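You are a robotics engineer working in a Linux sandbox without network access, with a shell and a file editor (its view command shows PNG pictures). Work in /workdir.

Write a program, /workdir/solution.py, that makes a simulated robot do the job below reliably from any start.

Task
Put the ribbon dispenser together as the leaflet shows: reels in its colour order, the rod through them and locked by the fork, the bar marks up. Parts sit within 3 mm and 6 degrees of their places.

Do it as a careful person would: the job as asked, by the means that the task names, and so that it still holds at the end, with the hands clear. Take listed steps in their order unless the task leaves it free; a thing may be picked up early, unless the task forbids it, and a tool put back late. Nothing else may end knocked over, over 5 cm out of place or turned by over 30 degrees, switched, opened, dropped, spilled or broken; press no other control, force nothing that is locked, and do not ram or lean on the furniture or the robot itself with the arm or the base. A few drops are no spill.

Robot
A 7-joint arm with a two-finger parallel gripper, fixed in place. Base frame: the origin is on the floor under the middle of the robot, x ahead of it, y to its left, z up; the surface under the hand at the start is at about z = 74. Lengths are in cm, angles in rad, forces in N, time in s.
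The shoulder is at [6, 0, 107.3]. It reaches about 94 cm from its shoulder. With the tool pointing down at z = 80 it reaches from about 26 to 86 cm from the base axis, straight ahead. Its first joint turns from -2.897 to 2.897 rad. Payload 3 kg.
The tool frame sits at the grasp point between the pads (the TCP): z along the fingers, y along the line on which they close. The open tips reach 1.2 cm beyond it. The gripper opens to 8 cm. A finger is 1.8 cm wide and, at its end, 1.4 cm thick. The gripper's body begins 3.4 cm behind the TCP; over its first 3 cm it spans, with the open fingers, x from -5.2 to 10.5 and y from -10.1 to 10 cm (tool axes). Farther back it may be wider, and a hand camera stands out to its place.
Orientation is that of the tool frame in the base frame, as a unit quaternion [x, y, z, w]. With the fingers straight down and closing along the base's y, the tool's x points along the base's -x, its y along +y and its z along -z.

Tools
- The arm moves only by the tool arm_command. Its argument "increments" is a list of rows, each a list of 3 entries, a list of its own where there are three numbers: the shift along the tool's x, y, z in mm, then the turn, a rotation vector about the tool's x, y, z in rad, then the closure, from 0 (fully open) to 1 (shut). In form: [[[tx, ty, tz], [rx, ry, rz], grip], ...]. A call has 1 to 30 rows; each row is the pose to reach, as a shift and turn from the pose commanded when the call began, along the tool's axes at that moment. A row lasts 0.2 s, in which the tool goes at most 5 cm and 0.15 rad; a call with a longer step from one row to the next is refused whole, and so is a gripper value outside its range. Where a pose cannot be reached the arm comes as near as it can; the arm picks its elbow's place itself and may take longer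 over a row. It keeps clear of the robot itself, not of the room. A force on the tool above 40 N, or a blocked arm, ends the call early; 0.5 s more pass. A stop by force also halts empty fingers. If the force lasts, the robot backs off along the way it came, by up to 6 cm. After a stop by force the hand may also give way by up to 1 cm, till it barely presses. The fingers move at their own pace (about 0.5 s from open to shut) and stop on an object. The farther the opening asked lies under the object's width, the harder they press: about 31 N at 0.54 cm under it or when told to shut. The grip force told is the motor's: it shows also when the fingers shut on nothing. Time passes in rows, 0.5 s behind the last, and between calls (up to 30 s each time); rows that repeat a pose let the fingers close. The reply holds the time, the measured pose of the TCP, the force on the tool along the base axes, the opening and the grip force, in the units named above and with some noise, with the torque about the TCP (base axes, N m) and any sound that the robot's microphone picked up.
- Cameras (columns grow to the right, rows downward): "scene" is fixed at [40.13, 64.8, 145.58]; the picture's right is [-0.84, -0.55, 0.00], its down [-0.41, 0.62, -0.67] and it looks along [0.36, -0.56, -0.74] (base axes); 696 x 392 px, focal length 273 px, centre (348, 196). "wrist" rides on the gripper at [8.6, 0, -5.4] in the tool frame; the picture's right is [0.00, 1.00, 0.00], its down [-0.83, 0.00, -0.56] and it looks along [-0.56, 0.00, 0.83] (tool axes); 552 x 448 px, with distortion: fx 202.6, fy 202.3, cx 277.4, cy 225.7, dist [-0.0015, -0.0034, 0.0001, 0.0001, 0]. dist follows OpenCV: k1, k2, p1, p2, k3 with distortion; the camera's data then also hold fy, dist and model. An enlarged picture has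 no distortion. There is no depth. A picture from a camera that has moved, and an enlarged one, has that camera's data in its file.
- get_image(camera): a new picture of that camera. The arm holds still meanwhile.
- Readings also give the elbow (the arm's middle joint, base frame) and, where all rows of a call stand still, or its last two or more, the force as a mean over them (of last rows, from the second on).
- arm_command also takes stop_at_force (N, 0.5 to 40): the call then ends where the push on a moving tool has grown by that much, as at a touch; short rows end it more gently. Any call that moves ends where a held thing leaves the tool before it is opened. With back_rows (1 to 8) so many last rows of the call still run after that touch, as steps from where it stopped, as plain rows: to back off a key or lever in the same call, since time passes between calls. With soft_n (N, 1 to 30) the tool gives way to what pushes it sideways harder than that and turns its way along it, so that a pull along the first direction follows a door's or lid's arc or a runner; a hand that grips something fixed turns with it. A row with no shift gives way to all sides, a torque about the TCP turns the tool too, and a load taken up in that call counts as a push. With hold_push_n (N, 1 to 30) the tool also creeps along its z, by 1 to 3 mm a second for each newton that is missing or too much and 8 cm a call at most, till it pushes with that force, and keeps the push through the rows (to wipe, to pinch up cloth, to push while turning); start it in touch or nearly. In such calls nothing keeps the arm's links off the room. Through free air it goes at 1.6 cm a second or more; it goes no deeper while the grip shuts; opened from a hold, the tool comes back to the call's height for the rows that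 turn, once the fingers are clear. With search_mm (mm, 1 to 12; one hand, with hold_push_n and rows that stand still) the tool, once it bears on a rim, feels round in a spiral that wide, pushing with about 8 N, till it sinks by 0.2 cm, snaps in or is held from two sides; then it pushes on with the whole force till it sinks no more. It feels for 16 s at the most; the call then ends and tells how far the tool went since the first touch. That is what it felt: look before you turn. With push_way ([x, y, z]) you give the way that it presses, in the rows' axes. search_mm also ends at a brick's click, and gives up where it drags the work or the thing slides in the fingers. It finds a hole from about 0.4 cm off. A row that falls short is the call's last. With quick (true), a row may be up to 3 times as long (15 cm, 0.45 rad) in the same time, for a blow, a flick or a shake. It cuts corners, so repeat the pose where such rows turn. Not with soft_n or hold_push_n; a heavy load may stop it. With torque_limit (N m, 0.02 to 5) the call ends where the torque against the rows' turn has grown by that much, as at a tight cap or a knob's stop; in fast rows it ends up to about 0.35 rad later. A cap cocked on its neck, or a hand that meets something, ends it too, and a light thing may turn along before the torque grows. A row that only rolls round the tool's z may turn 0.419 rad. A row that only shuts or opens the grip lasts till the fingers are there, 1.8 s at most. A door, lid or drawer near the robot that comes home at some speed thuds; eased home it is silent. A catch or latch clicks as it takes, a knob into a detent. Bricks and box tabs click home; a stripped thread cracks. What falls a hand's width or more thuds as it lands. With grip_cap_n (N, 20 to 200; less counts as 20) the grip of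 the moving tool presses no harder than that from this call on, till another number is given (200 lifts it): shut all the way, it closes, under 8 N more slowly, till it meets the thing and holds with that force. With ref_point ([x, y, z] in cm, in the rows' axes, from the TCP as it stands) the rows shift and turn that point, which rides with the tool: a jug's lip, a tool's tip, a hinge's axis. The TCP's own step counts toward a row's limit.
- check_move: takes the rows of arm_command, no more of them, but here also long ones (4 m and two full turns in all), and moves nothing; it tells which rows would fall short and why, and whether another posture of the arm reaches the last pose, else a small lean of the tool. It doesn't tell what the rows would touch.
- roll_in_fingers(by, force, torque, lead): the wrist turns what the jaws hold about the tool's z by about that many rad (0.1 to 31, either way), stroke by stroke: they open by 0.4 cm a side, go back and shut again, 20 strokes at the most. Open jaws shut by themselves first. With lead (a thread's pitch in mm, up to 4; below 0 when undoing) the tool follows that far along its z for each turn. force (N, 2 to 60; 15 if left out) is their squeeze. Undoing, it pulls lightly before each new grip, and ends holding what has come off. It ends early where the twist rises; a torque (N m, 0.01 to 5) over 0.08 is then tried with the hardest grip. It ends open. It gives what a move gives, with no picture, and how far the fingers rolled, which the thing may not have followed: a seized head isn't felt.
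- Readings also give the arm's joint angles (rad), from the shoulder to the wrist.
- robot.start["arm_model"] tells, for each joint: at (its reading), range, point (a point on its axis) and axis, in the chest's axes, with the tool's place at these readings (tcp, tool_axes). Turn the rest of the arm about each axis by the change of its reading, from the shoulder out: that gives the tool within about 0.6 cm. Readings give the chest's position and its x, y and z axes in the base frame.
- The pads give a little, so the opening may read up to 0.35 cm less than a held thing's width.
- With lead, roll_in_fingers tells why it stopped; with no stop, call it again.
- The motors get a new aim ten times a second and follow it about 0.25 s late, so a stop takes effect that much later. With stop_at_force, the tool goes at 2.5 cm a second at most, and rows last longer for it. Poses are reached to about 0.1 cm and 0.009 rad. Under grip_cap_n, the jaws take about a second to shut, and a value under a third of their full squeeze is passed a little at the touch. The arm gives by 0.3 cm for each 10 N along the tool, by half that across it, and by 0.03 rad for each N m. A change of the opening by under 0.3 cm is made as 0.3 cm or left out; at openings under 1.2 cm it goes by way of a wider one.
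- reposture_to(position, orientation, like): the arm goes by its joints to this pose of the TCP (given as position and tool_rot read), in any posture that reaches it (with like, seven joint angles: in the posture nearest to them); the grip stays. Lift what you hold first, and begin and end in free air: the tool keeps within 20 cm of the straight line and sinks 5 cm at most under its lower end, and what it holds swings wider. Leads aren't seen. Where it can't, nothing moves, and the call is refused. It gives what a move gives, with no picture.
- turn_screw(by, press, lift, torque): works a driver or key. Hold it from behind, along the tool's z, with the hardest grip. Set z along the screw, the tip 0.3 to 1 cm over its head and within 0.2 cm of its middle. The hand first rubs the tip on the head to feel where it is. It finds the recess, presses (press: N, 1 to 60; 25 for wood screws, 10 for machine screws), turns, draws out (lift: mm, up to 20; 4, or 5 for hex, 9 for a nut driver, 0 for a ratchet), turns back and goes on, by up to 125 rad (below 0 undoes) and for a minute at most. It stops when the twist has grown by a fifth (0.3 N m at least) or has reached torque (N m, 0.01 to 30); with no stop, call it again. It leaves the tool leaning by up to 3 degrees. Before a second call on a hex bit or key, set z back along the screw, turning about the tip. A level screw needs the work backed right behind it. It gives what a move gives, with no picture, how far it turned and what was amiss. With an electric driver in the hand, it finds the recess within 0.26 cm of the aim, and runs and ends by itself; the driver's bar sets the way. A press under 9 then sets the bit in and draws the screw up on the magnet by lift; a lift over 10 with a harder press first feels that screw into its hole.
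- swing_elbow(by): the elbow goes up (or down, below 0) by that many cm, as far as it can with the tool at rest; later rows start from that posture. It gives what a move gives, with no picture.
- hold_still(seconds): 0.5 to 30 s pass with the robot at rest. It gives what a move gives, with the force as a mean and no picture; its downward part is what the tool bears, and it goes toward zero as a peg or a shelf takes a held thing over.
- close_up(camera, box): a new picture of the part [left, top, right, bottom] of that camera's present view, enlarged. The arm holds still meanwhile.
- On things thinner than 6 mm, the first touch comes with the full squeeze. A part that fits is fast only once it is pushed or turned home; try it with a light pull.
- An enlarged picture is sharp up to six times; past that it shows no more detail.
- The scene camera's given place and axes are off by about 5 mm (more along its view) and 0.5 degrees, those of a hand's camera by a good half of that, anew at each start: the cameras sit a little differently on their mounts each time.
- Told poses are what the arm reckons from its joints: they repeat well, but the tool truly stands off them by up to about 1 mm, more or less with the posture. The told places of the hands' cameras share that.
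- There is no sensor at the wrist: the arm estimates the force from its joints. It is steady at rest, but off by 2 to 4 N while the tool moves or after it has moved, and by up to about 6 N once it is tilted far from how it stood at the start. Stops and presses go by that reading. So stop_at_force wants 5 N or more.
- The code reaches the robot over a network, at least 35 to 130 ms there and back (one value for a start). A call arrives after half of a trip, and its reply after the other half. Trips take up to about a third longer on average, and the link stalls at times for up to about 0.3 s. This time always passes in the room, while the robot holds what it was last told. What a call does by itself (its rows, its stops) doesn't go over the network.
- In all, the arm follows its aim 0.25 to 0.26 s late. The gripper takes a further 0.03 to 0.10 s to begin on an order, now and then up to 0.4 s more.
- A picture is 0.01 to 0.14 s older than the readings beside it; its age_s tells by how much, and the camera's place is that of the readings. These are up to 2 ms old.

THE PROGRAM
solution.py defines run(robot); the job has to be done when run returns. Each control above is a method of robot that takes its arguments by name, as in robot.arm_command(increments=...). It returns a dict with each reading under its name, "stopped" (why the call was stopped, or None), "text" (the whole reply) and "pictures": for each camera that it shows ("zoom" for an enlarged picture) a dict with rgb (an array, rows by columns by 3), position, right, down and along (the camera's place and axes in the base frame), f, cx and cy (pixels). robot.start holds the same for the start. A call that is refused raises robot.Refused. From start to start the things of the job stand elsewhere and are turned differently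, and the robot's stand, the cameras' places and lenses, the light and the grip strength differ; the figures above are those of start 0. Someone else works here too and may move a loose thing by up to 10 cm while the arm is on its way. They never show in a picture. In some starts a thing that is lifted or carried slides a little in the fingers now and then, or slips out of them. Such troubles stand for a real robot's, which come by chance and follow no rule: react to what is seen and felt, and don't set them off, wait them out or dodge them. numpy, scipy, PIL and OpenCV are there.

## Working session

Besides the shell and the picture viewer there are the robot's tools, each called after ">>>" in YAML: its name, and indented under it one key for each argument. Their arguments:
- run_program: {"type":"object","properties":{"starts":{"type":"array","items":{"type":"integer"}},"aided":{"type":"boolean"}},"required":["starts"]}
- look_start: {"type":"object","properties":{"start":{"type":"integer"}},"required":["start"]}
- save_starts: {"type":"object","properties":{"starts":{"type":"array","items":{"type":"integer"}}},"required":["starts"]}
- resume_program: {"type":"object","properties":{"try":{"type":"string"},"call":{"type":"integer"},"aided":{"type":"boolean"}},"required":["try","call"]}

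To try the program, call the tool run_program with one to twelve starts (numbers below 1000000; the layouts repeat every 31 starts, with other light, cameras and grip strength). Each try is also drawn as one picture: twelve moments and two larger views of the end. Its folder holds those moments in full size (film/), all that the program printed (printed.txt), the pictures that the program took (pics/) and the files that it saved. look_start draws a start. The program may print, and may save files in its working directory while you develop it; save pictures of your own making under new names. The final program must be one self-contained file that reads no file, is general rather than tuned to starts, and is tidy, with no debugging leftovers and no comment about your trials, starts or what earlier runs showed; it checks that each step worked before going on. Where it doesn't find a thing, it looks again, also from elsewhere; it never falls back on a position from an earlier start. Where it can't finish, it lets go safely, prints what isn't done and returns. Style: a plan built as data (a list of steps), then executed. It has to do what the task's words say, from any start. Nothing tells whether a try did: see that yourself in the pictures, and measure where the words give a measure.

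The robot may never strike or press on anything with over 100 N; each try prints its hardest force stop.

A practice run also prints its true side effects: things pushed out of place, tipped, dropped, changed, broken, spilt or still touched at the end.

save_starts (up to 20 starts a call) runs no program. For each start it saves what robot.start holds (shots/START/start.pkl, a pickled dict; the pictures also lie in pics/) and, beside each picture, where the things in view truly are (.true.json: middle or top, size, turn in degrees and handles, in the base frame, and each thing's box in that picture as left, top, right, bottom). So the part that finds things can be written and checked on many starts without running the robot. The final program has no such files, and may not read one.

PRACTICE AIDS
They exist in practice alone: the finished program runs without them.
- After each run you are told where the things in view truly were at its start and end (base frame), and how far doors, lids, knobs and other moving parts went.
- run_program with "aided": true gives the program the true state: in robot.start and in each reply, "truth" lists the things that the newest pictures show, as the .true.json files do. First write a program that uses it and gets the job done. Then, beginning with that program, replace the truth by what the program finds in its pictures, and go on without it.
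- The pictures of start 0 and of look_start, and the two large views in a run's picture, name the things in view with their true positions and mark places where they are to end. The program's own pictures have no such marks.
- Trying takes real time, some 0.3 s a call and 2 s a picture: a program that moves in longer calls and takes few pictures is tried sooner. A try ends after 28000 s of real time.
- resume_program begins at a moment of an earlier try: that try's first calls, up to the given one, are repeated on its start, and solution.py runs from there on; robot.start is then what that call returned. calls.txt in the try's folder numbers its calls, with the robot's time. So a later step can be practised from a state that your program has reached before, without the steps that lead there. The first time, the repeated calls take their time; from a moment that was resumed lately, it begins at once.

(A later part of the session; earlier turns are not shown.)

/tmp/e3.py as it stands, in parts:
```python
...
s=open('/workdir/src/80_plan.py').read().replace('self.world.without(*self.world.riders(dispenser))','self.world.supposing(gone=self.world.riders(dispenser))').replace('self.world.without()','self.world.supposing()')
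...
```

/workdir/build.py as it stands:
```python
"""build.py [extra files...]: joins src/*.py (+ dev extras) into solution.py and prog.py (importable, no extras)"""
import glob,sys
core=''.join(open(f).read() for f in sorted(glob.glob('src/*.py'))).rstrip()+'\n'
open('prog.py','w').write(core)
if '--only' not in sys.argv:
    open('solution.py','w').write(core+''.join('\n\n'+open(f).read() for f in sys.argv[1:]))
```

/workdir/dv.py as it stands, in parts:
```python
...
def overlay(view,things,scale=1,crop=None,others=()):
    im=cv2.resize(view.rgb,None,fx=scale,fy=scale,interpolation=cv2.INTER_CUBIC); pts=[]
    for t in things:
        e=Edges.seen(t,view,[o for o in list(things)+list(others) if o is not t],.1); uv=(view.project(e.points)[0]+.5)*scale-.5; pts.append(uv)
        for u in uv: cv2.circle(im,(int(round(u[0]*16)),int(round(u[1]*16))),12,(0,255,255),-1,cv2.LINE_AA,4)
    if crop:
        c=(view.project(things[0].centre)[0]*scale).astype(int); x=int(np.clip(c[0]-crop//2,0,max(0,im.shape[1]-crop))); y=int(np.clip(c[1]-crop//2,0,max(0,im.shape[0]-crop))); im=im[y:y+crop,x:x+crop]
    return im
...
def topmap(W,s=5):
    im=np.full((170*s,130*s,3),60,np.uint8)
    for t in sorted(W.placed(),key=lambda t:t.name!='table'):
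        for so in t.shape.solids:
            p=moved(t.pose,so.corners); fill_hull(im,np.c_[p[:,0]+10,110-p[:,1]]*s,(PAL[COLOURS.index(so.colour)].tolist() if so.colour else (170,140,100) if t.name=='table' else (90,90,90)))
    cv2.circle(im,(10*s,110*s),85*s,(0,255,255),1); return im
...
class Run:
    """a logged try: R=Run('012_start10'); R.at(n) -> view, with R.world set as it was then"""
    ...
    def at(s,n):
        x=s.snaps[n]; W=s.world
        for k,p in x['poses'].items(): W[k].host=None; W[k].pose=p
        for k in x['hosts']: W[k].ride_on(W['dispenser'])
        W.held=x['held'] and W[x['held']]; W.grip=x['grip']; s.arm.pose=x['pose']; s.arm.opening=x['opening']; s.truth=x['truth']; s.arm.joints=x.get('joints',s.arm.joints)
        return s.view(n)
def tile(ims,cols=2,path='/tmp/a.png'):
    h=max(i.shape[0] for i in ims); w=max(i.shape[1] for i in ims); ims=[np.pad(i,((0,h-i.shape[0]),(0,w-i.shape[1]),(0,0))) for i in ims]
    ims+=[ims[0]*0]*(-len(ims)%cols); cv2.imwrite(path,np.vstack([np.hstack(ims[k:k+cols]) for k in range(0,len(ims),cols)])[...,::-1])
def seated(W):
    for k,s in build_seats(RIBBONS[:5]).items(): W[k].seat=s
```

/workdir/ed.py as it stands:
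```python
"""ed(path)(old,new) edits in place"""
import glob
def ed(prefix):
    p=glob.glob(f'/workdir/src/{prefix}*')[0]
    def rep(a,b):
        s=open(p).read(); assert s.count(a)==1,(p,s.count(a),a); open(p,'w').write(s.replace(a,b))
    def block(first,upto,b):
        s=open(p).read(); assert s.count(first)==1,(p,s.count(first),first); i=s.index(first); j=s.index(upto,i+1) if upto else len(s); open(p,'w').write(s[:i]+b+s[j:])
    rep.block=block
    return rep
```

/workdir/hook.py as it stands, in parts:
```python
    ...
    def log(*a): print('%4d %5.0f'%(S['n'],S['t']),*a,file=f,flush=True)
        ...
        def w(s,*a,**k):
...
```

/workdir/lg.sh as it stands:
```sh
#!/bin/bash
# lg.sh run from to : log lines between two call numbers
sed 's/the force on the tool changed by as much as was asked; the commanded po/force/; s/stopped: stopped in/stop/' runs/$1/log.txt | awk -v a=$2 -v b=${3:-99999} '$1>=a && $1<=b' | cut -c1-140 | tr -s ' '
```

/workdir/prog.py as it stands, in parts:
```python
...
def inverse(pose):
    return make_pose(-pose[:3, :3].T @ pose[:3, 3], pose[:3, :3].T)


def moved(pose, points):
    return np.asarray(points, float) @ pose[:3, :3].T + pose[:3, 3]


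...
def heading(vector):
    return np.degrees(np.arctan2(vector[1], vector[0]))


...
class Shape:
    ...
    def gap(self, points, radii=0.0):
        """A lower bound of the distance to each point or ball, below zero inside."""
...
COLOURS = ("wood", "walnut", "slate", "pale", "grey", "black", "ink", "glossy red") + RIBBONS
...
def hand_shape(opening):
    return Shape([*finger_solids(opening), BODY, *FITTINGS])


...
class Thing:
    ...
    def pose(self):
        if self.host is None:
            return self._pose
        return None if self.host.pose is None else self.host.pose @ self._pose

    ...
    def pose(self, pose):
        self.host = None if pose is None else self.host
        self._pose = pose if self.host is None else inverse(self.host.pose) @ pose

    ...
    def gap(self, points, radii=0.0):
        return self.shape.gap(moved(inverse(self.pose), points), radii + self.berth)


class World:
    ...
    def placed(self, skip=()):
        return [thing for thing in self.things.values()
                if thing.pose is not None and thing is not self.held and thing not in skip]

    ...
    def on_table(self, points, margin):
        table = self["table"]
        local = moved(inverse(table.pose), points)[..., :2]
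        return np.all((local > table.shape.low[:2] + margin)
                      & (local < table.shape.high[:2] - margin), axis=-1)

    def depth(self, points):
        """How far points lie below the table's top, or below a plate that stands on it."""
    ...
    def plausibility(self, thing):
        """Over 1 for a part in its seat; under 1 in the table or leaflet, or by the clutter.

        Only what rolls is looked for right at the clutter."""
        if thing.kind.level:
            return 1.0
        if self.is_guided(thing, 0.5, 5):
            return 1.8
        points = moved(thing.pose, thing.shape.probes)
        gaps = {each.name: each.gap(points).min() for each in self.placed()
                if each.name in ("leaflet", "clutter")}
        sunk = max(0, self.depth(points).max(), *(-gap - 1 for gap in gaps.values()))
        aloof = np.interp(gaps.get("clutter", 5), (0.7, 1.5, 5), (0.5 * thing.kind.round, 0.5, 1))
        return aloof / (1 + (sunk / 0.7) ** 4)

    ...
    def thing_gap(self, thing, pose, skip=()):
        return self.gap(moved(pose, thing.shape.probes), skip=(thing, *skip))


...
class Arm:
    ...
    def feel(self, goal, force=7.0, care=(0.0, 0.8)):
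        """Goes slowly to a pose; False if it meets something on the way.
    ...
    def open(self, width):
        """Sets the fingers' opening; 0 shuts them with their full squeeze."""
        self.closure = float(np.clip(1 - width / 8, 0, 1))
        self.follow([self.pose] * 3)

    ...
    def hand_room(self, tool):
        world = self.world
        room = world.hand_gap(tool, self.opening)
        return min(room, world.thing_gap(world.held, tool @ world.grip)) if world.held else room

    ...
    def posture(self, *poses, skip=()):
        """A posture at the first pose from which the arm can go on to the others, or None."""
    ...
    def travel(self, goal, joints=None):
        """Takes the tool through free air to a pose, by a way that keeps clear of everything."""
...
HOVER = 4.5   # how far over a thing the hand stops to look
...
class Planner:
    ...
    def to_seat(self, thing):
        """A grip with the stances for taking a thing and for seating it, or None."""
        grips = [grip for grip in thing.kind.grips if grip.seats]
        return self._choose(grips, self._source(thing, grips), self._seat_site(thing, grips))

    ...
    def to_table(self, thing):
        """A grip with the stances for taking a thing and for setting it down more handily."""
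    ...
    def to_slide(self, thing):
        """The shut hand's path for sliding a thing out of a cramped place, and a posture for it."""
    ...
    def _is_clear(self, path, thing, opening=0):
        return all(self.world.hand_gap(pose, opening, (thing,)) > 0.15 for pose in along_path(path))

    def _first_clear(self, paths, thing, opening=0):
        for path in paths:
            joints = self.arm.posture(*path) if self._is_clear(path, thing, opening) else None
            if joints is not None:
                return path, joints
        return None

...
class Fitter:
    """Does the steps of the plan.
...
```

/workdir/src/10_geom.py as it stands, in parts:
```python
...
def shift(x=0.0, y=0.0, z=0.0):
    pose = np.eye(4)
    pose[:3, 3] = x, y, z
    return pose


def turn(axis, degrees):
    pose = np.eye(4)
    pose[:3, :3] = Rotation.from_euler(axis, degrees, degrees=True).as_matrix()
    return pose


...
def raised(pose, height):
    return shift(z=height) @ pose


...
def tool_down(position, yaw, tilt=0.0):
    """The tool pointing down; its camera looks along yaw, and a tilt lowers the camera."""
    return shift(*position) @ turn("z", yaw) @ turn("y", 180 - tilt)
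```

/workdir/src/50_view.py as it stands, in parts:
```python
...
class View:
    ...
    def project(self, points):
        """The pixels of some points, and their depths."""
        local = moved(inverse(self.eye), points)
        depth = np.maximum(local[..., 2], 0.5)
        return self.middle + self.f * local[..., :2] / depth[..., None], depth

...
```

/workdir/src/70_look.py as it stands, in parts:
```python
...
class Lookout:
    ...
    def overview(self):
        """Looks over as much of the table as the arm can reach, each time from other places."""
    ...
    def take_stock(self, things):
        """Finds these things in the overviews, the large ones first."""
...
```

```bash
cd /workdir && ./lg.sh 030_start124 350 390; cat > /tmp/e1.py <<'E'
import sys; sys.path.insert(0,'/workdir')
from dv import *
R=Run('030_start124'); W=R.world; seated(W)
va=R.at(388); vb=R.at(390); R.at(392); f=W['fork']
T=W['table']; print('table',T.pose[:3,3],heading(T.pose[:3,0]),T.shape.low,T.shape.high)
print(f.pose, [ (t.name,round(t.gap(moved(f.pose,f.shape.probes)).min(),2)) for t in W.placed([f]) if t.gap(moved(f.pose,f.shape.probes)).min()<15])
print([t for t in R.truth if 'fork' in t['name']])
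tile([overlay(va,[f,W['board']],1.6),overlay(vb,[f,W['board']],1.6),topmap(W,4)],3)
E
python3 /tmp/e1.py
```

```text
 352 716 find rod [64.53 13.65 77.87] err[ 0.03 0.25 -0.13] q0.69(e0.63)/3 [350, 352]
 352 716 misses [-0.02 0.01 0.07] [-0.02 -0.01 -0.01]
 352 716 INSTALL fork
 356 723 find fork [ 74.76 -28.14 74.48] err[-0.04 0.16 -0.12] q0.44(e0.52)/3 [354, 356]
 356 723 _slide
 359 734 confirm [ 74.75 -28.12 74.48] err[-0.05 0.18 -0.12] q0.40(e0.64)
 360 737 stop row 15: force [73.99, -28.22, 76.12] [0.5, 0.9, 0.6]
 362 746 INSTALL fork
 371 757 find fork [ 72.55 -28.06 74.48] err[ 0.05 0.24 -0.12] q0.78(e0.88)/4 [369, 371]
 371 757 take w5.20 c1.5 20/-0 r0.23
 374 765 confirm [ 72.53 -28.16 74.48] err[ 0.03 0.14 -0.12] q0.41(e0.65)
 379 775 took 5.15
 379 775 set down 20/0 r0.23 [40.46 35.94 75.52]
 380 776 stop row 3: the held thing left the tool; the commanded pose is now the measured one [72.55, -27.77, 82.97] [0.1, 0.1, -0.1]
 381 778 !! _set_down the fork has slipped out of the fingers
 381 778 INSTALL fork
 390 790 find fork [ 77.68 -30.38 74.34] err[ 0.08 0.02 -0.26] q0.53(e0.74)/8 [388, 390]
 390 790 _slide
 390 790 !! _slide there is no way to get at the fork
 390 790 INSTALL fork
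table [ 0.     0.    73.854] -0.2000000000000016 [ 23.731 -30.833  -4.   ] [102.724 127.941   0.   ]
[[  0.019  -0.78   -0.625  77.677]
 [ -0.006  -0.626   0.78  -30.381]
 [ -1.     -0.011  -0.017  74.335]
 [  0.      0.      0.      1.   ]] [('leaflet', np.float64(3.29)), ('board', np.float64(0.83)), ('table', np.float64(-0.21)), ('walls', np.float64(-1.53))]
[{'name': 'locking fork', 'centre': [77.6, -30.4, 74.6], 'size': [1.3, 2.4, 5.2], 'yaw': -51.0, 'tilt': 90, 'foot_top_z': [74.0, 75.3]}]
```

View /tmp/a.png

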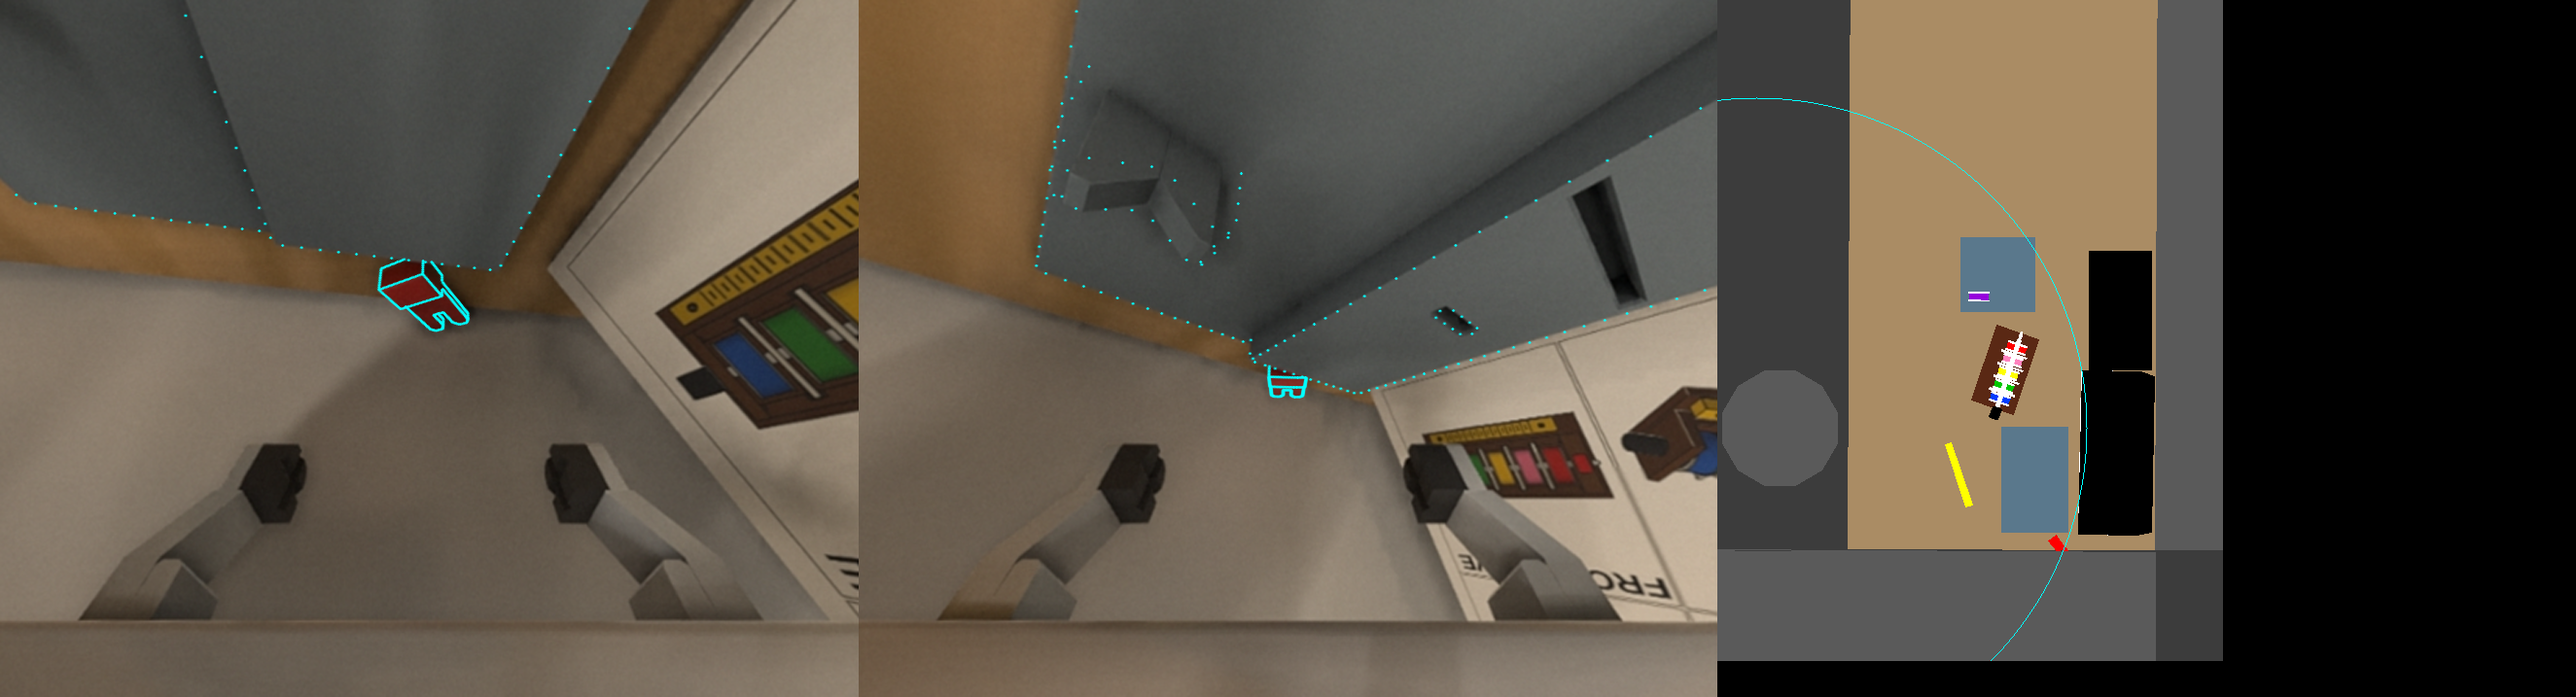

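```bash
cd /workdir && cat > /tmp/e1.py <<'E'
import sys; sys.path.insert(0,'/workdir')
from dv import *
R=Run('030_start124'); W=R.world; seated(W)
va=R.at(388); vb=R.at(390); R.at(402); R.at(404); f=W['fork']; print(f.centre)
# table edge in the close views
for v in (va,vb):
    for x in (66,70,74,81):
        ys=np.arange(-26,-36,-.1); p=np.c_[np.full(len(ys),x),ys,np.full(len(ys),W.table_top)]
        lab=v.at(v.labels,v.project(p)[0],-1); w=ys[lab==COLOURS.index('wood')]
        print(x,w.min() if len(w) else None,end=' | ')
    print()
pl=R.planner; thing=f; world=W; centre=f.centre
points, skip = moved(thing.pose, thing.shape.probes), (thing, world["table"])
room=lambda slide,h: world.gap(points + slide + h * Z, skip=skip)
slides = [moved(turn("z", yaw), length * X) for yaw in range(0, 360, 10) for length in (2, 4, 7, 11, 16)]
least = min(room(0, 0.35), 0.1) - 0.1
ok=[s for s in slides if world.on_table(centre + s, 2) and np.linalg.norm((centre + s)[:2]) < 86 and all(room(p * s, 0.35) > least for p in np.linspace(0, 1, 12))]
print(least,len(ok),np.array(ok)[:8])
for spot in sorted(points[::len(points) // 8], key=lambda p: np.linalg.norm(p - centre)):
    spot = 0.75 * spot + 0.25 * centre
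    spot[2] = points[np.linalg.norm((points - spot)[:, :2], axis=1) < 1, 2].max()
    tools = [(yaw,tilt,tool_down(spot, yaw, tilt) @ shift(-0.9 * np.sign(tilt), 0, -1.2)) for tilt in sorted(range(-50, 36, 5), key=abs) for yaw in range(0, 360, 15)]
    cl=[(y,t,tool) for y,t,tool in tools if pl._is_clear([tool, raised(tool, HOVER)], thing)]
    print(spot,len(cl),[(y,t,R.arm.posture(raised(tool,HOVER),tool) is not None) for y,t,tool in cl][:8])
E
python3 /tmp/e1.py; grep -n "def tool_down" -A8 src/10_geom.py; grep -n "def rectangle(self" -B2 -A32 src/50_view.py
```

```text
[ 77.677 -30.412  74.315]
66 -31.100000000000072 | 70 -31.200000000000074 | 74 -31.00000000000007 | 81 -31.200000000000074 | 
66 -31.00000000000007 | 70 -31.100000000000072 | 74 -31.00000000000007 | 81 -31.200000000000074 | 
-1.6545979550410708 58 [[3.464 2.    0.   ]
 [3.064 2.571 0.   ]
 [1.286 1.532 0.   ]
 [2.571 3.064 0.   ]
 [4.5   5.362 0.   ]
 [1.    1.732 0.   ]
 [2.    3.464 0.   ]
 [3.5   6.062 0.   ]]
[ 77.    -30.192  74.936] 0 []
[ 78.018 -31.136  74.546] 0 []
[ 77.335 -29.738  74.936] 0 []
[ 77.976 -29.387  74.949] 0 []
[ 76.623 -30.504  74.927] 0 []
[ 77.571 -28.874  74.949] 0 []
[ 76.058 -29.83   74.927] 0 []
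[ 75.989 -29.734  74.92 ] 0 []
[ 76.949 -28.504  74.939] 0 []
96:def tool_down(position, yaw, tilt=0.0):
97-    """The tool pointing down; its camera looks along yaw, and a tilt lowers the camera."""
98-    return shift(*position) @ turn("z", yaw) @ turn("y", 180 - tilt)
99-
100-
218-                for contour in contours]
219-
220:    def rectangle(self):
221-        """The table's frame (x away from the robot) and the top's two corners in it."""
222-        beyond = ndimage.binary_dilation(self.seen & ~self.top, iterations=2)
223-        rim = self.points[self.wood & beyond & ndimage.binary_dilation(self.seen & ~self.wood)]
224-
225-        def straightness(yaw):
226-            along = moved(turn("z", -yaw), rim)[:, :2].T
227-            counts = [np.histogram(side, np.arange(-200, 200, 0.25))[0] for side in along]
228-            return sum(ndimage.gaussian_filter1d(1.0 * count, 1.5).max() for count in counts)
229-
230-        yaw = max(np.arange(0, 90, 0.2), key=straightness)
231-        frames = [turn("z", yaw + quarter) for quarter in (0, 90, 180, 270)]
232-        cells = self.points[self.wood]
233-        frame = max(frames, key=lambda each: moved(inverse(each), cells)[:, 0].min())
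234-        return (frame, *np.percentile(moved(inverse(frame), cells)[:, :2], (0.1, 99.9), axis=0))
235-
236-
```

```bash
cd /workdir && grep -n "def hand_shape" -B2 -A42 src/20_shapes.py; cat t6.py | head -60
```

```text
283-
284-@cache
285:def hand_shape(opening):
286-    return Shape([*finger_solids(opening), BODY, *FITTINGS])
287-
288-
289-def hand_probes(opening):
290-    """Small balls that cover the hand, in the tool frame: their centres and radii."""
291-    finger = FINGER_POINTS + Y * opening / 2
292-    radii = np.r_[np.zeros(2 * len(finger)), np.full(len(PALM_POINTS), 0.2)]
293-    return np.vstack([finger, finger * (1, -1, 1), PALM_POINTS]), radii
294-
295-
"""benchmark: locate dropped parts in the close views of logged tries. t6.py runprefix [filter] [k/n]"""
import sys,re; sys.path.insert(0,'/workdir')
from dv import *
def cases(prefix):
    for d in sorted(glob.glob(f'/workdir/runs/{prefix}*')):
        run=d.split('/')[-1]; lost=None; n=0
        for line in open(d+'/log.txt'):
            if m:=re.search(r'DROPPED (.*?) \[|the (.*?) has slipped',line): lost=m[1] or m[2]; n=0
            elif lost and (m:=re.search(r'(not located|find) '+lost+r' .*\[(\d+), (\d+)\]$',line.rstrip())):
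                n+=1
                if n<=3: yield run,lost,int(m[2]),int(m[3]),m[1]
                if m[1]=='find' and 'err[' in line and np.linalg.norm([float(x) for x in line.split('err[')[1].split(']')[0].split()])<.3: lost=None
def true_of(R,T):
    name={'divi':'divider'}.get(T.name[:4],'n reel' if 'reel' in T.name else T.name)
    c=[t for t in R.truth if name in t['name'] and all(np.linalg.norm(o.centre-t['centre'])>1.2 for o in R.world.known(T) if not o.kind.level)]
    return min(c,key=lambda t:np.linalg.norm(T.centre-t['centre'])) if c else None
def load(run,name,a,b,cache={}):
    if run not in cache: cache.clear(); cache[run]=Run(run); seated(cache[run].world)
    R=cache[run]; R.at(b); T=R.world[name]; T.not_at=[]; return R,T,[R.view(a),R.view(b)]
if __name__=='__main__':
    cs=[c for c in cases(sys.argv[1]) if len(sys.argv)<3 or re.search(sys.argv[2],' '.join(map(str,c)))]
    if len(sys.argv)>3: k,n=map(int,sys.argv[3].split('/')); cs=cs[k*len(cs)//n:(k+1)*len(cs)//n]
    good=0
    for run,name,a,b,was in cs:
        R,T,views=load(run,name,a,b); t=true_of(R,T); far=t and np.linalg.norm(T.centre-t['centre']); t0=time.time()
        R.look.review(views,T); ok=R.look.locate(T,views)
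        if ok: R.look.fit(T,views,.8,.5,shakes=12)
        e=np.linalg.norm(T.centre-t['centre']) if ok and t else -1
        if ok and 0<=e<.3 or not ok and (not t or far>16): good+=1
        else: print(run,name,a,b,was[:3],'| true',t and (np.round(t['centre'],1),t['tilt'],'%.0f cm off'%far),'|',ok and (T.centre.round(1),'err %.2f q %.2f'%(e,R.look.quality(T,views,support(T,views,R.world.known(T))))),'%.0fs'%(time.time()-t0),flush=True)
    print(good,'of',len(cs))
```

```bash
cd /workdir && python3 - <<'E'
from ed import ed
r=ed('80')
r('''        """The shut hand's path for sliding a thing out of a cramped place, and a posture for it."""
''','''        """The hand's path, posture and opening for sliding a thing out of a cramped place.

        It is slid under both fingertips, or else under one of the open hand."""
''')
r('''        for spot in sorted(points[::len(points) // 8], key=lambda p: np.linalg.norm(p - centre)):
            spot = 0.75 * spot + 0.25 * centre
            spot[2] = points[np.linalg.norm((points - spot)[:, :2], axis=1) < 1, 2].max()
            tools = [tool_down(spot, yaw, tilt) @ shift(-0.9 * np.sign(tilt), 0, -1.2)
                     for tilt in sorted(range(-50, 36, 5), key=abs) for yaw in range(0, 360, 15)]
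            tools = [tool for tool in tools if self._is_clear([tool, raised(tool, HOVER)], thing)]
            move = self._first_clear(([raised(tool, HOVER), tool, shift(*slide) @ tool]
                                      for slide in slides[:12] for tool in tools), thing)
            if move:
                return move
''','''        spots = sorted(points[::len(points) // 8], key=lambda point: np.linalg.norm(point - centre))
        for (opening, sides), spot in itertools.product(((0, [0]), (8, [-4.7, 4.7])), spots):
            spot = 0.75 * spot + 0.25 * centre
            spot[2] = points[np.linalg.norm((points - spot)[:, :2], axis=1) < 1, 2].max()
            tools = [tool_down(spot, yaw, tilt) @ shift(-0.9 * np.sign(tilt), side, -1.2)
                     for tilt in sorted(range(-50, 36, 5), key=abs) for yaw in range(0, 360, 15)
                     for side in sides]
            tools = [tool for tool in tools
                     if self._is_clear([tool, raised(tool, HOVER)], thing, opening)]
            paths = ([raised(tool, HOVER), tool, shift(*slide) @ tool]
                     for slide in slides[:12] for tool in tools)
            if move := self._first_clear(paths, thing, opening):
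                return *move, opening
''')
r=ed('90')
r('''        (hover, start, end), joints = self.planner.to_slide(thing)
        thing.slid_from.append(thing.centre)
        arm.open(0)
''','''        (hover, start, end), joints, opening = self.planner.to_slide(thing)
        thing.slid_from.append(thing.centre)
        arm.open(opening)
''')
E
python3 build.py --only; cat > /tmp/e1.py <<'E'
import sys; sys.path.insert(0,'/workdir')
from dv import *
R=Run('030_start124'); W=R.world; seated(W)
for n in (392,404,412):
    R.at(n); f=W['fork']; t=time.time()
    try:
        (h,s,e),j,o=R.planner.to_slide(f); print(f.centre,o,s[:3,3],(e-s)[:3,3],s[:3,2],time.time()-t)
    except Trouble as e: print(f.centre,e,time.time()-t)
E
python3 /tmp/e1.py; sed -n 255,284p src/20_shapes.py
```

```text
[ 77.677 -30.381  74.335] 8 [ 72.959 -27.924  76.432] [-15.757   2.778   0.   ] [-0.109 -0.408 -0.906] 9.28763461112976
[ 77.677 -30.412  74.315] 8 [ 72.951 -27.955  76.417] [-15.757   2.778   0.   ] [-0.109 -0.408 -0.906] 10.215879678726196
[ 77.599 -30.18   74.484] 8 [ 73.886 -26.737  76.612] [-10.337   3.762   0.   ] [-0.321 -0.557 -0.766] 9.146062135696411
    loops = [moved(PAGE, line) for line in lines]
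    loops.append(moved(PLAN_VIEW, rectangle((-10.65, 9.5), (-6.7, 4.55), 0)))
    solids = [Solid(np.vstack([page, page - 0.4 * PAGE[:3, 2]]), "pale"),
              Solid(np.vstack([page - 0.2 * PAGE[:3, 2], rectangle(20, (1, 19), 0)]), "ink", False)]
    return Shape(solids, [(loop, PAGE[:3, 2]) for loop in loops], 0.8, paint, 15000)


def finger_solids(opening):
    pad, shank = rectangle(0.9, (0, 1.5), 1.2), rectangle(1.05, (0.8, 2.65), -3.4)
    parts = [np.vstack([pad, rectangle(0.9, (0, 1.65), -0.6)]),
             np.vstack([rectangle(0.9, (0.6, 1.65), -0.6), shank])]
    return [Solid((part + Y * opening / 2) * (1, side, 1)) for part in parts for side in (-1, 1)]


def surface_points(solids, spacing):
    points = [solid.corners for solid in solids] + [solid.scatter(spacing)[0] for solid in solids]
    points += [stations(*edge[:2], spacing) for solid in solids for edge in solid.edges()]
    return np.vstack(points)


# The gripper's body; the box on one side of it, and the camera with its stalk on the other.
BODY = Solid(np.vstack([rectangle(x, 10.1, z) for x, z in ((1.3, -3.4), (2, -4.2), (3, -15))]))
FITTINGS = [box((-5.2, -2), 1.65, (-8.1, -4.5)),
            prism(1, 1.4, [(9.5, -4.9), (11, -7), (9, -8.3), (7.4, -6.2)]),
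            prism(1, 0.6, [(2, -9), (2, -10.3), (8.5, -7.9), (8, -6.8)])]
FINGER_POINTS = surface_points(finger_solids(0.0)[1::2], 0.55)
PALM_POINTS = np.vstack([surface_points([BODY], 1.8), surface_points(FITTINGS, 1.0)])


@cache
```

```bash
cd /workdir && python3 - <<'E'
from ed import ed
r=ed('80')
r('''        points, skip = moved(thing.pose, thing.shape.probes), (thing, world["table"])

        def room(slide, height):
            return world.gap(points + slide + height * Z, skip=skip)
''','''        points = moved(thing.pose, thing.shape.probes)

        def room(slide, height):
            return world.gap(points + slide + height * Z,
                             skip=(thing, world["table"], world["walls"]))
''')
E
python3 build.py --only; python3 /tmp/e1.py; cat > t9.py <<'E'
"""benchmark: can the planner get at parts dropped at random near where they start. t9.py runprefix count k/n [part]"""
import sys,re; sys.path.insert(0,'/workdir')
from dv import *
def cases(prefix,count,only=None):
    for d in sorted(glob.glob(f'/workdir/runs/{prefix}*')):
        run=d.split('/')[-1]; R=Run(run); W=R.world; seated(W); first={}
        for line in open(d+'/log.txt'):
            if m:=re.search(r'find (divider 2|pink reel|yellow reel|green reel|rod|fork|bar) .*\[(\d+), (\d+)\]$',line.rstrip()): first.setdefault(m[1],int(m[3]))
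        for name,n in first.items():
            if only and not re.search(only,name): continue
            n=min(k for k in R.snaps if k>n)
            for k in range(count): yield R,run,name,n,k
def drop(R,name,n,k):
    W=R.world; R.at(n); W.held=None; T=W[name]; T.not_by=[]; T.slid_from=[]; c=T.centre; rng=np.random.default_rng([n,k])
    for _ in range(300):
        rest=T.kind.rests[{'divi':1,'fork':0}.get(name[:4],rng.integers(len(T.kind.rests)))]
        p=shift(*(c[:2]+rng.normal(0,6,2)),W.table_top)@turn('z',rng.uniform(0,360))@rest; pts=moved(p,T.shape.corners); dep=W.depth(pts)
        if dep.max()>.1 and W.depth(moved(p,T.shape.centre)[None])[0]+moved(p,T.shape.centre)[2]-W.table_top<.1: continue
        p=raised(p,dep.max()+.02)
        if W.on_table(moved(p,T.shape.centre),0) and W.on_table(pts,-1.8).all() and W.thing_gap(T,raised(p,.1),(W['table'],W['walls']))>0.05: T.pose=p; return T
def solve(R,T):
    steps=''
    for _ in range(4):
        if R.planner.to_seat(T): return steps+'S'
        if R.planner.to_table(T): return steps+'T'
        try: (h,s,e),j,o=R.planner.to_slide(T)
        except Trouble: return steps+'!'
        steps+='o' if o else 'c'; T.slid_from.append(T.centre); T.pose=shift(*(e-s)[:3,3])@T.pose
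    return steps+'!'
if __name__=='__main__':
    a,b=map(int,sys.argv[3].split('/')); tally={}
    for i,(R,run,name,n,k) in enumerate(cases(sys.argv[1],int(sys.argv[2]),*sys.argv[4:])):
        if i%b!=a or (T:=drop(R,name,n,k)) is None: continue
        c=T.centre; p=T.pose; r=solve(R,T); key=(name.split()[-1] if 'reel' in name else name,r); tally[key]=tally.get(key,0)+1
        if '!' in r: pts=moved(p,T.shape.probes); print(run,name,n,k,r,c.round(1),'r%.0f'%np.hypot(*c[:2]),[(t.name,round(float(t.gap(pts).min()),1)) for t in R.world.placed([T,R.world['table']]) if t.gap(pts).min()<5],flush=True)
    print(sorted(tally.items()))
E
(OMP_NUM_THREADS=1 timeout 560 python3 t9.py 030 4 0/2 > /tmp/t9a.txt 2>&1 &  OMP_NUM_THREADS=1 timeout 560 python3 t9.py 030 4 1/2 > /tmp/t9b.txt 2>&1; wait); cat /tmp/t9a.txt /tmp/t9b.txt
```

```text
[ 77.677 -30.381  74.335] there is no way to get at the fork 11.324171781539917
[ 77.677 -30.412  74.315] there is no way to get at the fork 11.396390676498413
[ 77.599 -30.18   74.484] there is no way to get at the fork 11.083335638046265
Still running in the background as job /tmp/bash_jobs.1000/22646c29ec90 (pid 11223).
```

```bash
cd /workdir; cat /tmp/bash_jobs.1000/22646c29ec90/rc 2>/dev/null; pgrep -af t9.py; cat /tmp/t9a.txt /tmp/t9b.txt; grep -n "def to_slide" -A42 src/80_plan.py
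```

```text
0
030_start130 rod 335 3 occc! [ 69.6 -40.   74.9] r80 [('leaflet', 2.6), ('board', 0.3), ('fork', 0.8), ('walls', -0.7)]
030_start130 fork 375 1 ! [ 68.5 -41.3  74.6] r80 [('board', 2.3), ('walls', -1.3)]
030_start143 rod 334 1 ! [ 58.2 -35.3  74.8] r68 [('board', 0.8), ('bar', 4.3), ('walls', -1.0)]
[(('bar', 'S'), 6), (('bar', 'T'), 15), (('bar', 'cT'), 1), (('divider 2', 'T'), 22), (('divider 2', 'cT'), 1), (('divider 2', 'ccT'), 1), (('fork', '!'), 1), (('fork', 'S'), 5), (('fork', 'T'), 10), (('fork', 'cS'), 3), (('fork', 'cT'), 4), (('fork', 'oocT'), 1), (('reel', 'S'), 28), (('reel', 'T'), 44), (('rod', '!'), 1), (('rod', 'S'), 11), (('rod', 'T'), 9), (('rod', 'cT'), 1), (('rod', 'cccT'), 1), (('rod', 'occc!'), 1)]
151:    def to_slide(self, thing):
152-        """The hand's path, posture and opening for sliding a thing out of a cramped place.
153-
154-        It is slid under both fingertips, or else under one of the open hand."""
155-        world, centre = self.world, thing.centre
156-        points = moved(thing.pose, thing.shape.probes)
157-
158-        def room(slide, height):
159-            return world.gap(points + slide + height * Z,
160-                             skip=(thing, world["table"], world["walls"]))
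161-
162-        def crampedness(slide):
163-            tall = [each for each in world.placed() if each.name in ("walls", "leaflet", "clutter")]
164-            return (0.04 * np.linalg.norm(slide) - min(room(slide, 0.75), 2.5)
165-                    - 0.15 * min(12, *(each.gap(points + slide).min() for each in tall))
166-                    + 0.2 * sum(max(0, 6 - np.linalg.norm(centre + slide - place))
167-                                for place in thing.slid_from))
168-
169-        slides = [moved(turn("z", yaw), length * X)
170-                  for yaw in range(0, 360, 10) for length in (2, 4, 7, 11, 16)]
171-        least = min(room(0, 0.35), 0.1) - 0.1
172-        slides = [slide for slide in sorted(slides, key=crampedness)
173-                  if world.on_table(centre + slide, 2) and np.linalg.norm((centre + slide)[:2]) < 86
174-                  and all(room(part * slide, 0.35) > least for part in np.linspace(0, 1, 12))]
175-        spots = sorted(points[::len(points) // 8], key=lambda point: np.linalg.norm(point - centre))
176-        for (opening, sides), spot in itertools.product(((0, [0]), (8, [-4.7, 4.7])), spots):
177-            spot = 0.75 * spot + 0.25 * centre
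178-            spot[2] = points[np.linalg.norm((points - spot)[:, :2], axis=1) < 1, 2].max()
179-            tools = [tool_down(spot, yaw, tilt) @ shift(-0.9 * np.sign(tilt), side, -1.2)
180-                     for tilt in sorted(range(-50, 36, 5), key=abs) for yaw in range(0, 360, 15)
181-                     for side in sides]
182-            tools = [tool for tool in tools
183-                     if self._is_clear([tool, raised(tool, HOVER)], thing, opening)]
184-            paths = ([raised(tool, HOVER), tool, shift(*slide) @ tool]
185-                     for slide in slides[:12] for tool in tools)
186-            if move := self._first_clear(paths, thing, opening):
187-                return *move, opening
188-        raise Trouble(f"there is no way to get at the {thing.name}")
189-
190-    def to_press(self, thing):
191-        """The shut hand's path for pressing a part home, and a posture for it."""
192-        frame, seat, paths = self.world["dispenser"].pose, thing.seat, []
193-        out = self.world.misses(thing)[0] + 0.6
```

```bash
cd /workdir && cat > probe_wall.py <<'E'
def run(robot):
    F=Fitter(robot); W=F.world; F.lookout.overview()
    F.lookout.take_stock([t for t in W.things.values() if t.kind and t.kind.level])
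    T=W['table']; right=T.shape.low[1]; yaw=heading(T.pose[:3,0])
    print('table yaw %.1f right %.2f front %.1f'%(yaw,right,T.shape.low[0]))
    F.arm.open(0)
    for x in (55,45,62):
        p=moved(T.pose,(x,right+2.5,14)); tool=tool_down(p,yaw+90,50)
        j=F.arm.posture(tool)
        if j is None or F.arm.hand_room(tool)<.3: print(x,'no'); continue
        F.arm.travel(tool,j); goal=shift(*(-7*T.pose[:3,1]))@tool
        free=F.arm.feel(goal,5,care=(0,7)); tip=moved(inverse(T.pose)@F.arm.pose,hand_shape(0.0).corners)[:,1].min()
        print(x,'free' if free else 'touch','gap %.2f'%(right-tip),F.arm.reply['ft_force']); F.arm.line(tool,speed=8); break
E
python3 build.py probe_wall.py
```

```text
(no output)
```

>>> run_program:
  starts: [124,130,131,143,126]
  aided: true

```text
start 124: the program ran to its end; ended at 13 s after 7 calls; force stops 0; side effects: none; picture: runs/031_start124/film.png
truly, at the start (base frame, cm): ribbon dispenser middle [63.9, 14.9, 77.2], turned -108.0 degrees; ribbon reel middle [57.2, 39.5, 77.2], turned -90.0 degrees; ribbon reel middle [66.8, 33.7, 77.2], turned -90.0 degrees; ribbon reel middle [66.7, 54.7, 75.1], turned -42.0 degrees; ribbon reel middle [57.2, 45.3, 77.2], turned -90.0 degrees; ribbon reel middle [66.8, 39.5, 77.2], turned -90.0 degrees; reel divider middle [75.7, -3.0, 76.8], turned -90.0 degrees; reel divider middle [75.7, -6.5, 76.8], turned -90.0 degrees; reel divider middle [75.7, -10.0, 76.8], turned -90.0 degrees; reel divider middle [75.7, -13.5, 76.8], turned -90.0 degrees; reel rod middle [64.2, -15.4, 75.1], turned -116.0 degrees; locking fork middle [74.8, -28.3, 74.6], turned -2.0 degrees; measuring bar middle [51.9, -12.2, 74.7], turned -72.0 degrees; purple ribbon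 reel middle [57.2, 33.7, 77.2], turned -90.0 degrees; parts board middle [71.5, -13.5, 75.6], turned -90.0 degrees; reel tray middle [62.0, 39.5, 74.8], turned -90.0 degrees
truly, at the end (base frame, cm): ribbon dispenser middle [63.9, 14.9, 77.2], turned -108.0 degrees; ribbon reel middle [57.2, 39.5, 77.2], turned -90.0 degrees; ribbon reel middle [66.8, 33.7, 77.2], turned -90.0 degrees; ribbon reel middle [66.7, 54.7, 75.1], turned -42.0 degrees; ribbon reel middle [57.2, 45.3, 77.2], turned -90.0 degrees; ribbon reel middle [66.8, 39.5, 77.2], turned -90.0 degrees; reel divider middle [75.7, -3.0, 76.8], turned -90.0 degrees; reel divider middle [75.7, -6.5, 76.8], turned -90.0 degrees; reel divider middle [75.7, -10.0, 76.8], turned -90.0 degrees; reel divider middle [75.7, -13.5, 76.8], turned -90.0 degrees; reel rod middle [64.2, -15.4, 75.1], turned -116.0 degrees; locking fork middle [74.8, -28.3, 74.6], turned -2.0 degrees; measuring bar middle [51.9, -12.2, 74.7], turned -72.0 degrees; parts board middle [71.5, -13.5, 75.6], turned -90.0 degrees; dispenser leaflet middle [92.3, -6.3, 87.3], turned -91.0 degrees
table yaw -0.2 right -31.33 front 23.7
55 no
45 no
62 no

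start 130: the program ran to its end; ended at 17 s after 9 calls; force stops 0; side effects: none; picture: runs/031_start130/film.png
truly, at the start (base frame, cm): ribbon dispenser middle [62.2, 4.9, 77.2], turned 136.0 degrees; ribbon reel middle [55.5, 33.5, 77.2], turned -124.0 degrees; ribbon reel middle [60.2, 23.3, 77.2], turned -124.0 degrees; ribbon reel middle [69.3, 38.4, 75.4], turned 56.0 degrees; ribbon reel middle [61.3, 43.8, 75.4], turned 56.0 degrees; ribbon reel middle [64.1, 28.8, 77.3], turned 44.0 degrees; reel divider middle [76.9, -13.7, 76.8], turned -92.0 degrees; reel divider middle [76.8, -17.2, 76.8], turned -92.0 degrees; reel divider middle [76.6, -20.7, 76.8], turned -92.0 degrees; reel divider middle [76.5, -24.2, 76.8], turned -92.0 degrees; reel rod middle [65.8, -24.6, 76.8], turned -92.0 degrees; locking fork middle [70.3, -36.0, 75.2], turned 111.0 degrees; measuring bar middle [52.4, -23.6, 74.7], turned -169.0 degrees; purple ribbon reel middle [52.3, 28.7, 77.2], turned -124.0 degrees; reel tray middle [59.5, 30.8, 74.8], turned -124.0 degrees
truly, at the end (base frame, cm): ribbon dispenser middle [62.2, 4.9, 77.2], turned 136.0 degrees; ribbon reel middle [55.5, 33.5, 77.2], turned -124.0 degrees; ribbon reel middle [60.2, 23.3, 77.2], turned -124.0 degrees; ribbon reel middle [69.3, 38.4, 75.4], turned 56.0 degrees; ribbon reel middle [61.3, 43.8, 75.4], turned 56.0 degrees; ribbon reel middle [64.1, 28.8, 77.3], turned 44.0 degrees; reel divider middle [76.9, -13.7, 76.8], turned -92.0 degrees; reel divider middle [76.8, -17.2, 76.8], turned -92.0 degrees; reel divider middle [76.6, -20.7, 76.8], turned -92.0 degrees; reel divider middle [76.5, -24.2, 76.8], turned -92.0 degrees; reel rod middle [65.8, -24.6, 76.8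], turned -92.0 degrees; locking fork middle [70.3, -36.0, 75.2], turned 111.0 degrees; measuring bar middle [52.4, -23.6, 74.7], turned -169.0 degrees; parts board middle [72.3, -24.0, 75.6], turned -92.0 degrees
table yaw 0.2 right -41.71 front 23.7
55 no
45 no
62 no

start 131: the program ran to its end; ended at 20 s after 10 calls; force stops 0; side effects: none; picture: runs/031_start131/film.png
truly, at the start (base frame, cm): ribbon dispenser middle [60.7, -5.9, 77.2], turned -62.0 degrees; ribbon reel middle [57.2, 19.5, 77.2], turned -90.0 degrees; ribbon reel middle [62.7, 6.7, 76.6], turned 7.0 degrees; ribbon reel middle [66.8, 25.3, 77.2], turned -90.0 degrees; ribbon reel middle [66.0, 33.6, 75.1], turned 14.0 degrees; ribbon reel middle [66.8, 19.5, 77.2], turned -90.0 degrees; reel divider middle [76.0, -25.0, 76.8], turned -92.0 degrees; reel divider middle [75.9, -28.5, 76.8], turned -92.0 degrees; reel divider middle [75.8, -32.0, 76.8], turned -92.0 degrees; reel divider middle [75.7, -35.5, 76.8], turned -92.0 degrees; reel rod middle [60.7, -40.5, 75.8], turned -56.0 degrees; locking fork middle [70.9, -42.5, 77.2], turned 169.0 degrees; measuring bar middle [51.6, -38.1, 74.7], turned -115.0 degrees; purple ribbon reel middle [57.2, 13.7, 77.2], turned -90.0 degrees; parts board middle [71.5, -35.4, 75.6], turned -92.0 degrees
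truly, at the end (base frame, cm): ribbon dispenser middle [60.7, -5.9, 77.2], turned -62.0 degrees; ribbon reel middle [57.2, 19.5, 77.2], turned -90.0 degrees; ribbon reel middle [62.7, 6.7, 76.6], turned 7.0 degrees; ribbon reel middle [66.8, 25.3, 77.2], turned -90.0 degrees; ribbon reel middle [66.0, 33.6, 75.1], turned 14.0 degrees; ribbon reel middle [66.8, 19.5, 77.2], turned -90.0 degrees; reel divider middle [76.0, -25.0, 76.8], turned -92.0 degrees; reel divider middle [75.9, -28.5, 76.8], turned -92.0 degrees; reel divider middle [75.8, -32.0, 76.8], turned -92.0 degrees; reel divider middle [75.7, -35.5, 76.8], turned -92.0 degrees; reel rod middle [60.7, -40.5, 75.8], turned -56.0 degrees; locking fork middle [70.9, -42.5, 77.2], turned 169.0 degrees; measuring bar middle [51.6, -38.1, 74.7], turned -115.0 degrees; parts board middle [71.5, -35.4, 75.6], turned -92.0 degrees
table yaw 0.0 right -51.50 front 24.0
55 no
45 no
62 no

start 143: the program ran to its end; ended at 19 s after 10 calls; force stops 0; side effects: none; picture: runs/031_start143/film.png
truly, at the start (base frame, cm): ribbon dispenser middle [61.8, 8.2, 77.2], turned -138.0 degrees; ribbon reel middle [57.2, 34.5, 77.2], turned -90.0 degrees; ribbon reel middle [66.8, 28.7, 77.2], turned -90.0 degrees; ribbon reel middle [68.4, 49.2, 75.1], turned 135.0 degrees; ribbon reel middle [52.0, 48.6, 75.1], turned -95.0 degrees; ribbon reel middle [66.8, 34.5, 77.2], turned -90.0 degrees; reel divider middle [76.8, -9.9, 76.8], turned -95.0 degrees; reel divider middle [76.5, -13.4, 76.8], turned -95.0 degrees; reel divider middle [76.2, -16.9, 76.8], turned -95.0 degrees; reel divider middle [75.9, -20.4, 76.8], turned -95.0 degrees; reel rod middle [58.9, -24.9, 75.8], turned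 -48.0 degrees; locking fork middle [72.2, -22.2, 76.6], turned -41.0 degrees; measuring bar middle [52.4, -21.8, 74.7], turned 54.0 degrees; parts board middle [71.7, -20.0, 75.6], turned -95.0 degrees
truly, at the end (base frame, cm): ribbon dispenser middle [61.8, 8.2, 77.2], turned -138.0 degrees; ribbon reel middle [57.2, 34.5, 77.2], turned -90.0 degrees; ribbon reel middle [66.8, 28.7, 77.2], turned -90.0 degrees; ribbon reel middle [68.4, 49.2, 75.1], turned 135.0 degrees; ribbon reel middle [52.0, 48.6, 75.1], turned -95.0 degrees; ribbon reel middle [66.8, 34.5, 77.2], turned -90.0 degrees; reel divider middle [76.8, -9.9, 76.8], turned -95.0 degrees; reel divider middle [76.5, -13.4, 76.8], turned -95.0 degrees; reel divider middle [76.2, -16.9, 76.8], turned -95.0 degrees; reel divider middle [75.9, -20.4, 76.8], turned -95.0 degrees; reel rod middle [58.9, -24.9, 75.8], turned -48.0 degrees; locking fork middle [72.2, -22.2, 76.6], turned -41.0 degrees; purple ribbon reel middle [57.2, 28.7, 77.2], turned -90.0 degrees; reel tray middle [62.0, 34.5, 74.8], turned -90.0 degrees
table yaw -0.2 right -36.36 front 24.1
55 no
45 no
62 no

start 126: the program ran to its end; ended at 18 s after 9 calls; force stops 0; side effects: none; picture: runs/031_start126/film.png
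truly, at the start (base frame, cm): ribbon dispenser middle [48.0, 46.5, 77.2], turned 40.0 degrees; ribbon reel middle [30.2, 57.8, 77.2], turned -45.0 degrees; ribbon reel middle [41.1, 60.5, 77.2], turned -45.0 degrees; ribbon reel middle [26.7, 74.2, 75.1], turned 1.0 degrees; ribbon reel middle [19.6, 67.6, 75.1], turned -89.0 degrees; ribbon reel middle [37.0, 64.6, 77.2], turned -45.0 degrees; reel divider middle [72.2, 39.7, 76.8], turned -47.0 degrees; reel divider middle [74.6, 37.1, 76.8], turned -47.0 degrees; reel divider middle [77.0, 34.6, 76.8], turned -47.0 degrees; reel divider middle [79.4, 32.0, 76.8], turned -47.0 degrees; reel rod middle [72.2, 24.1, 76.8], turned -47.0 degrees; locking fork middle [80.4, 21.5, 75.2], turned -15.0 degrees; measuring bar middle [59.3, 21.5, 74.7], turned -18.0 degrees; parts board middle [76.4, 29.2, 75.6], turned -47.0 degrees; purple ribbon reel middle [34.3, 53.7, 77.2], turned -45.0 degrees
truly, at the end (base frame, cm): ribbon dispenser middle [48.0, 46.5, 77.2], turned 40.0 degrees; ribbon reel middle [30.2, 57.8, 77.2], turned -45.0 degrees; ribbon reel middle [41.1, 60.5, 77.2], turned -45.0 degrees; ribbon reel middle [26.7, 74.2, 75.1], turned 1.0 degrees; ribbon reel middle [19.6, 67.6, 75.1], turned -89.0 degrees; ribbon reel middle [37.0, 64.6, 77.2], turned -45.0 degrees; reel divider middle [72.2, 39.7, 76.8], turned -47.0 degrees; reel divider middle [74.6, 37.1, 76.8], turned -47.0 degrees; reel divider middle [77.0, 34.6, 76.8], turned -47.0 degrees; reel divider middle [79.4, 32.0, 76.8], turned -47.0 degrees; reel rod middle [72.2, 24.1, 76.8], turned -47.0 degrees; locking fork middle [80.4, 21.5, 75.2], turned -15.0 degrees; measuring bar middle [59.3, 21.5, 74.7], turned -18.0 degrees; purple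 ribbon reel middle [34.3, 53.7, 77.2], turned -45.0 degrees; reel tray middle [33.6, 61.2, 74.8], turned -45.0 degrees
table yaw 45.0 right -51.97 front 28.6
55 no
45 no
62 no
```

```bash
cd /workdir && sed -i 's/tool_down(p,yaw+90,50)/tool_down(p,yaw-90,45)/; s/right+2.5,14/right+3.5,18/' probe_wall.py && python3 build.py probe_wall.py && cat > /tmp/e1.py <<'E'
import sys; sys.path.insert(0,'/workdir')
from dv import *
for name in ('030_start124','030_start143','030_start126'):
    R=Run(name); W=R.world; R.at(sorted(R.snaps)[20]); T=W['table']; right=T.shape.low[1]; yaw=heading(T.pose[:3,0]); R.arm.opening=0
    for x in (55,45,62):
        tool=tool_down(moved(T.pose,(x,right+3.5,18)),yaw-90,45); print(name,x,R.arm.posture(tool) is not None,round(R.arm.hand_room(tool),2))
E
python3 /tmp/e1.py
```

```text
030_start124 55 False 2.42
030_start124 45 False 2.42
030_start124 62 False 2.42
030_start143 55 False 2.42
030_start143 45 False 2.42
030_start143 62 False 2.42
030_start126 55 True 1.28
030_start126 45 False 1.28
030_start126 62 True 1.28
```

```bash
cd /workdir && python3 - <<'E'
s=open('probe_wall.py').read()
s=s.replace("for x in (55,45,62):","for x,tilt,side in itertools.product((55,45,62),(-35,-45,35),(90,-90)):")
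s=s.replace("p=moved(T.pose,(x,right+3.5,18)); tool=tool_down(p,yaw-90,45)","p=moved(T.pose,(x,right+3.5,14)); tool=tool_down(p,yaw+side,tilt)\n        if tool[:3,2]@T.pose[:3,1]>0: continue")
s=s.replace("print(x,'no'); continue","continue")
open('probe_wall.py','w').write(s)
E
python3 build.py probe_wall.py && cat > /tmp/e1.py <<'E'
import sys; sys.path.insert(0,'/workdir')
from dv import *
for name in ('030_start124','030_start143','030_start130'):
    R=Run(name); W=R.world; R.at(sorted(R.snaps)[20]); T=W['table']; right=T.shape.low[1]; yaw=heading(T.pose[:3,0]); R.arm.opening=0
    for x,tilt,side in itertools.product((55,45,62),(-35,-45,35),(90,-90)):
        tool=tool_down(moved(T.pose,(x,right+3.5,14)),yaw+side,tilt)
        if tool[:3,2]@T.pose[:3,1]<0 and R.arm.posture(tool) is not None and R.arm.hand_room(tool)>.3:
            c=moved(inverse(T.pose)@tool,hand_shape(0.0).corners); print(name,x,tilt,side,round(R.arm.hand_room(tool),2),hand_shape(0.0).corners[c[:,1].argmin()]); break
E
python3 /tmp/e1.py
```

```text
030_start124 55 -45 90 0.45 [ 9.5 -1.4 -4.9]
030_start143 55 -45 90 0.45 [ 9.5 -1.4 -4.9]
030_start130 55 -45 90 0.45 [ 9.5 -1.4 -4.9]
```

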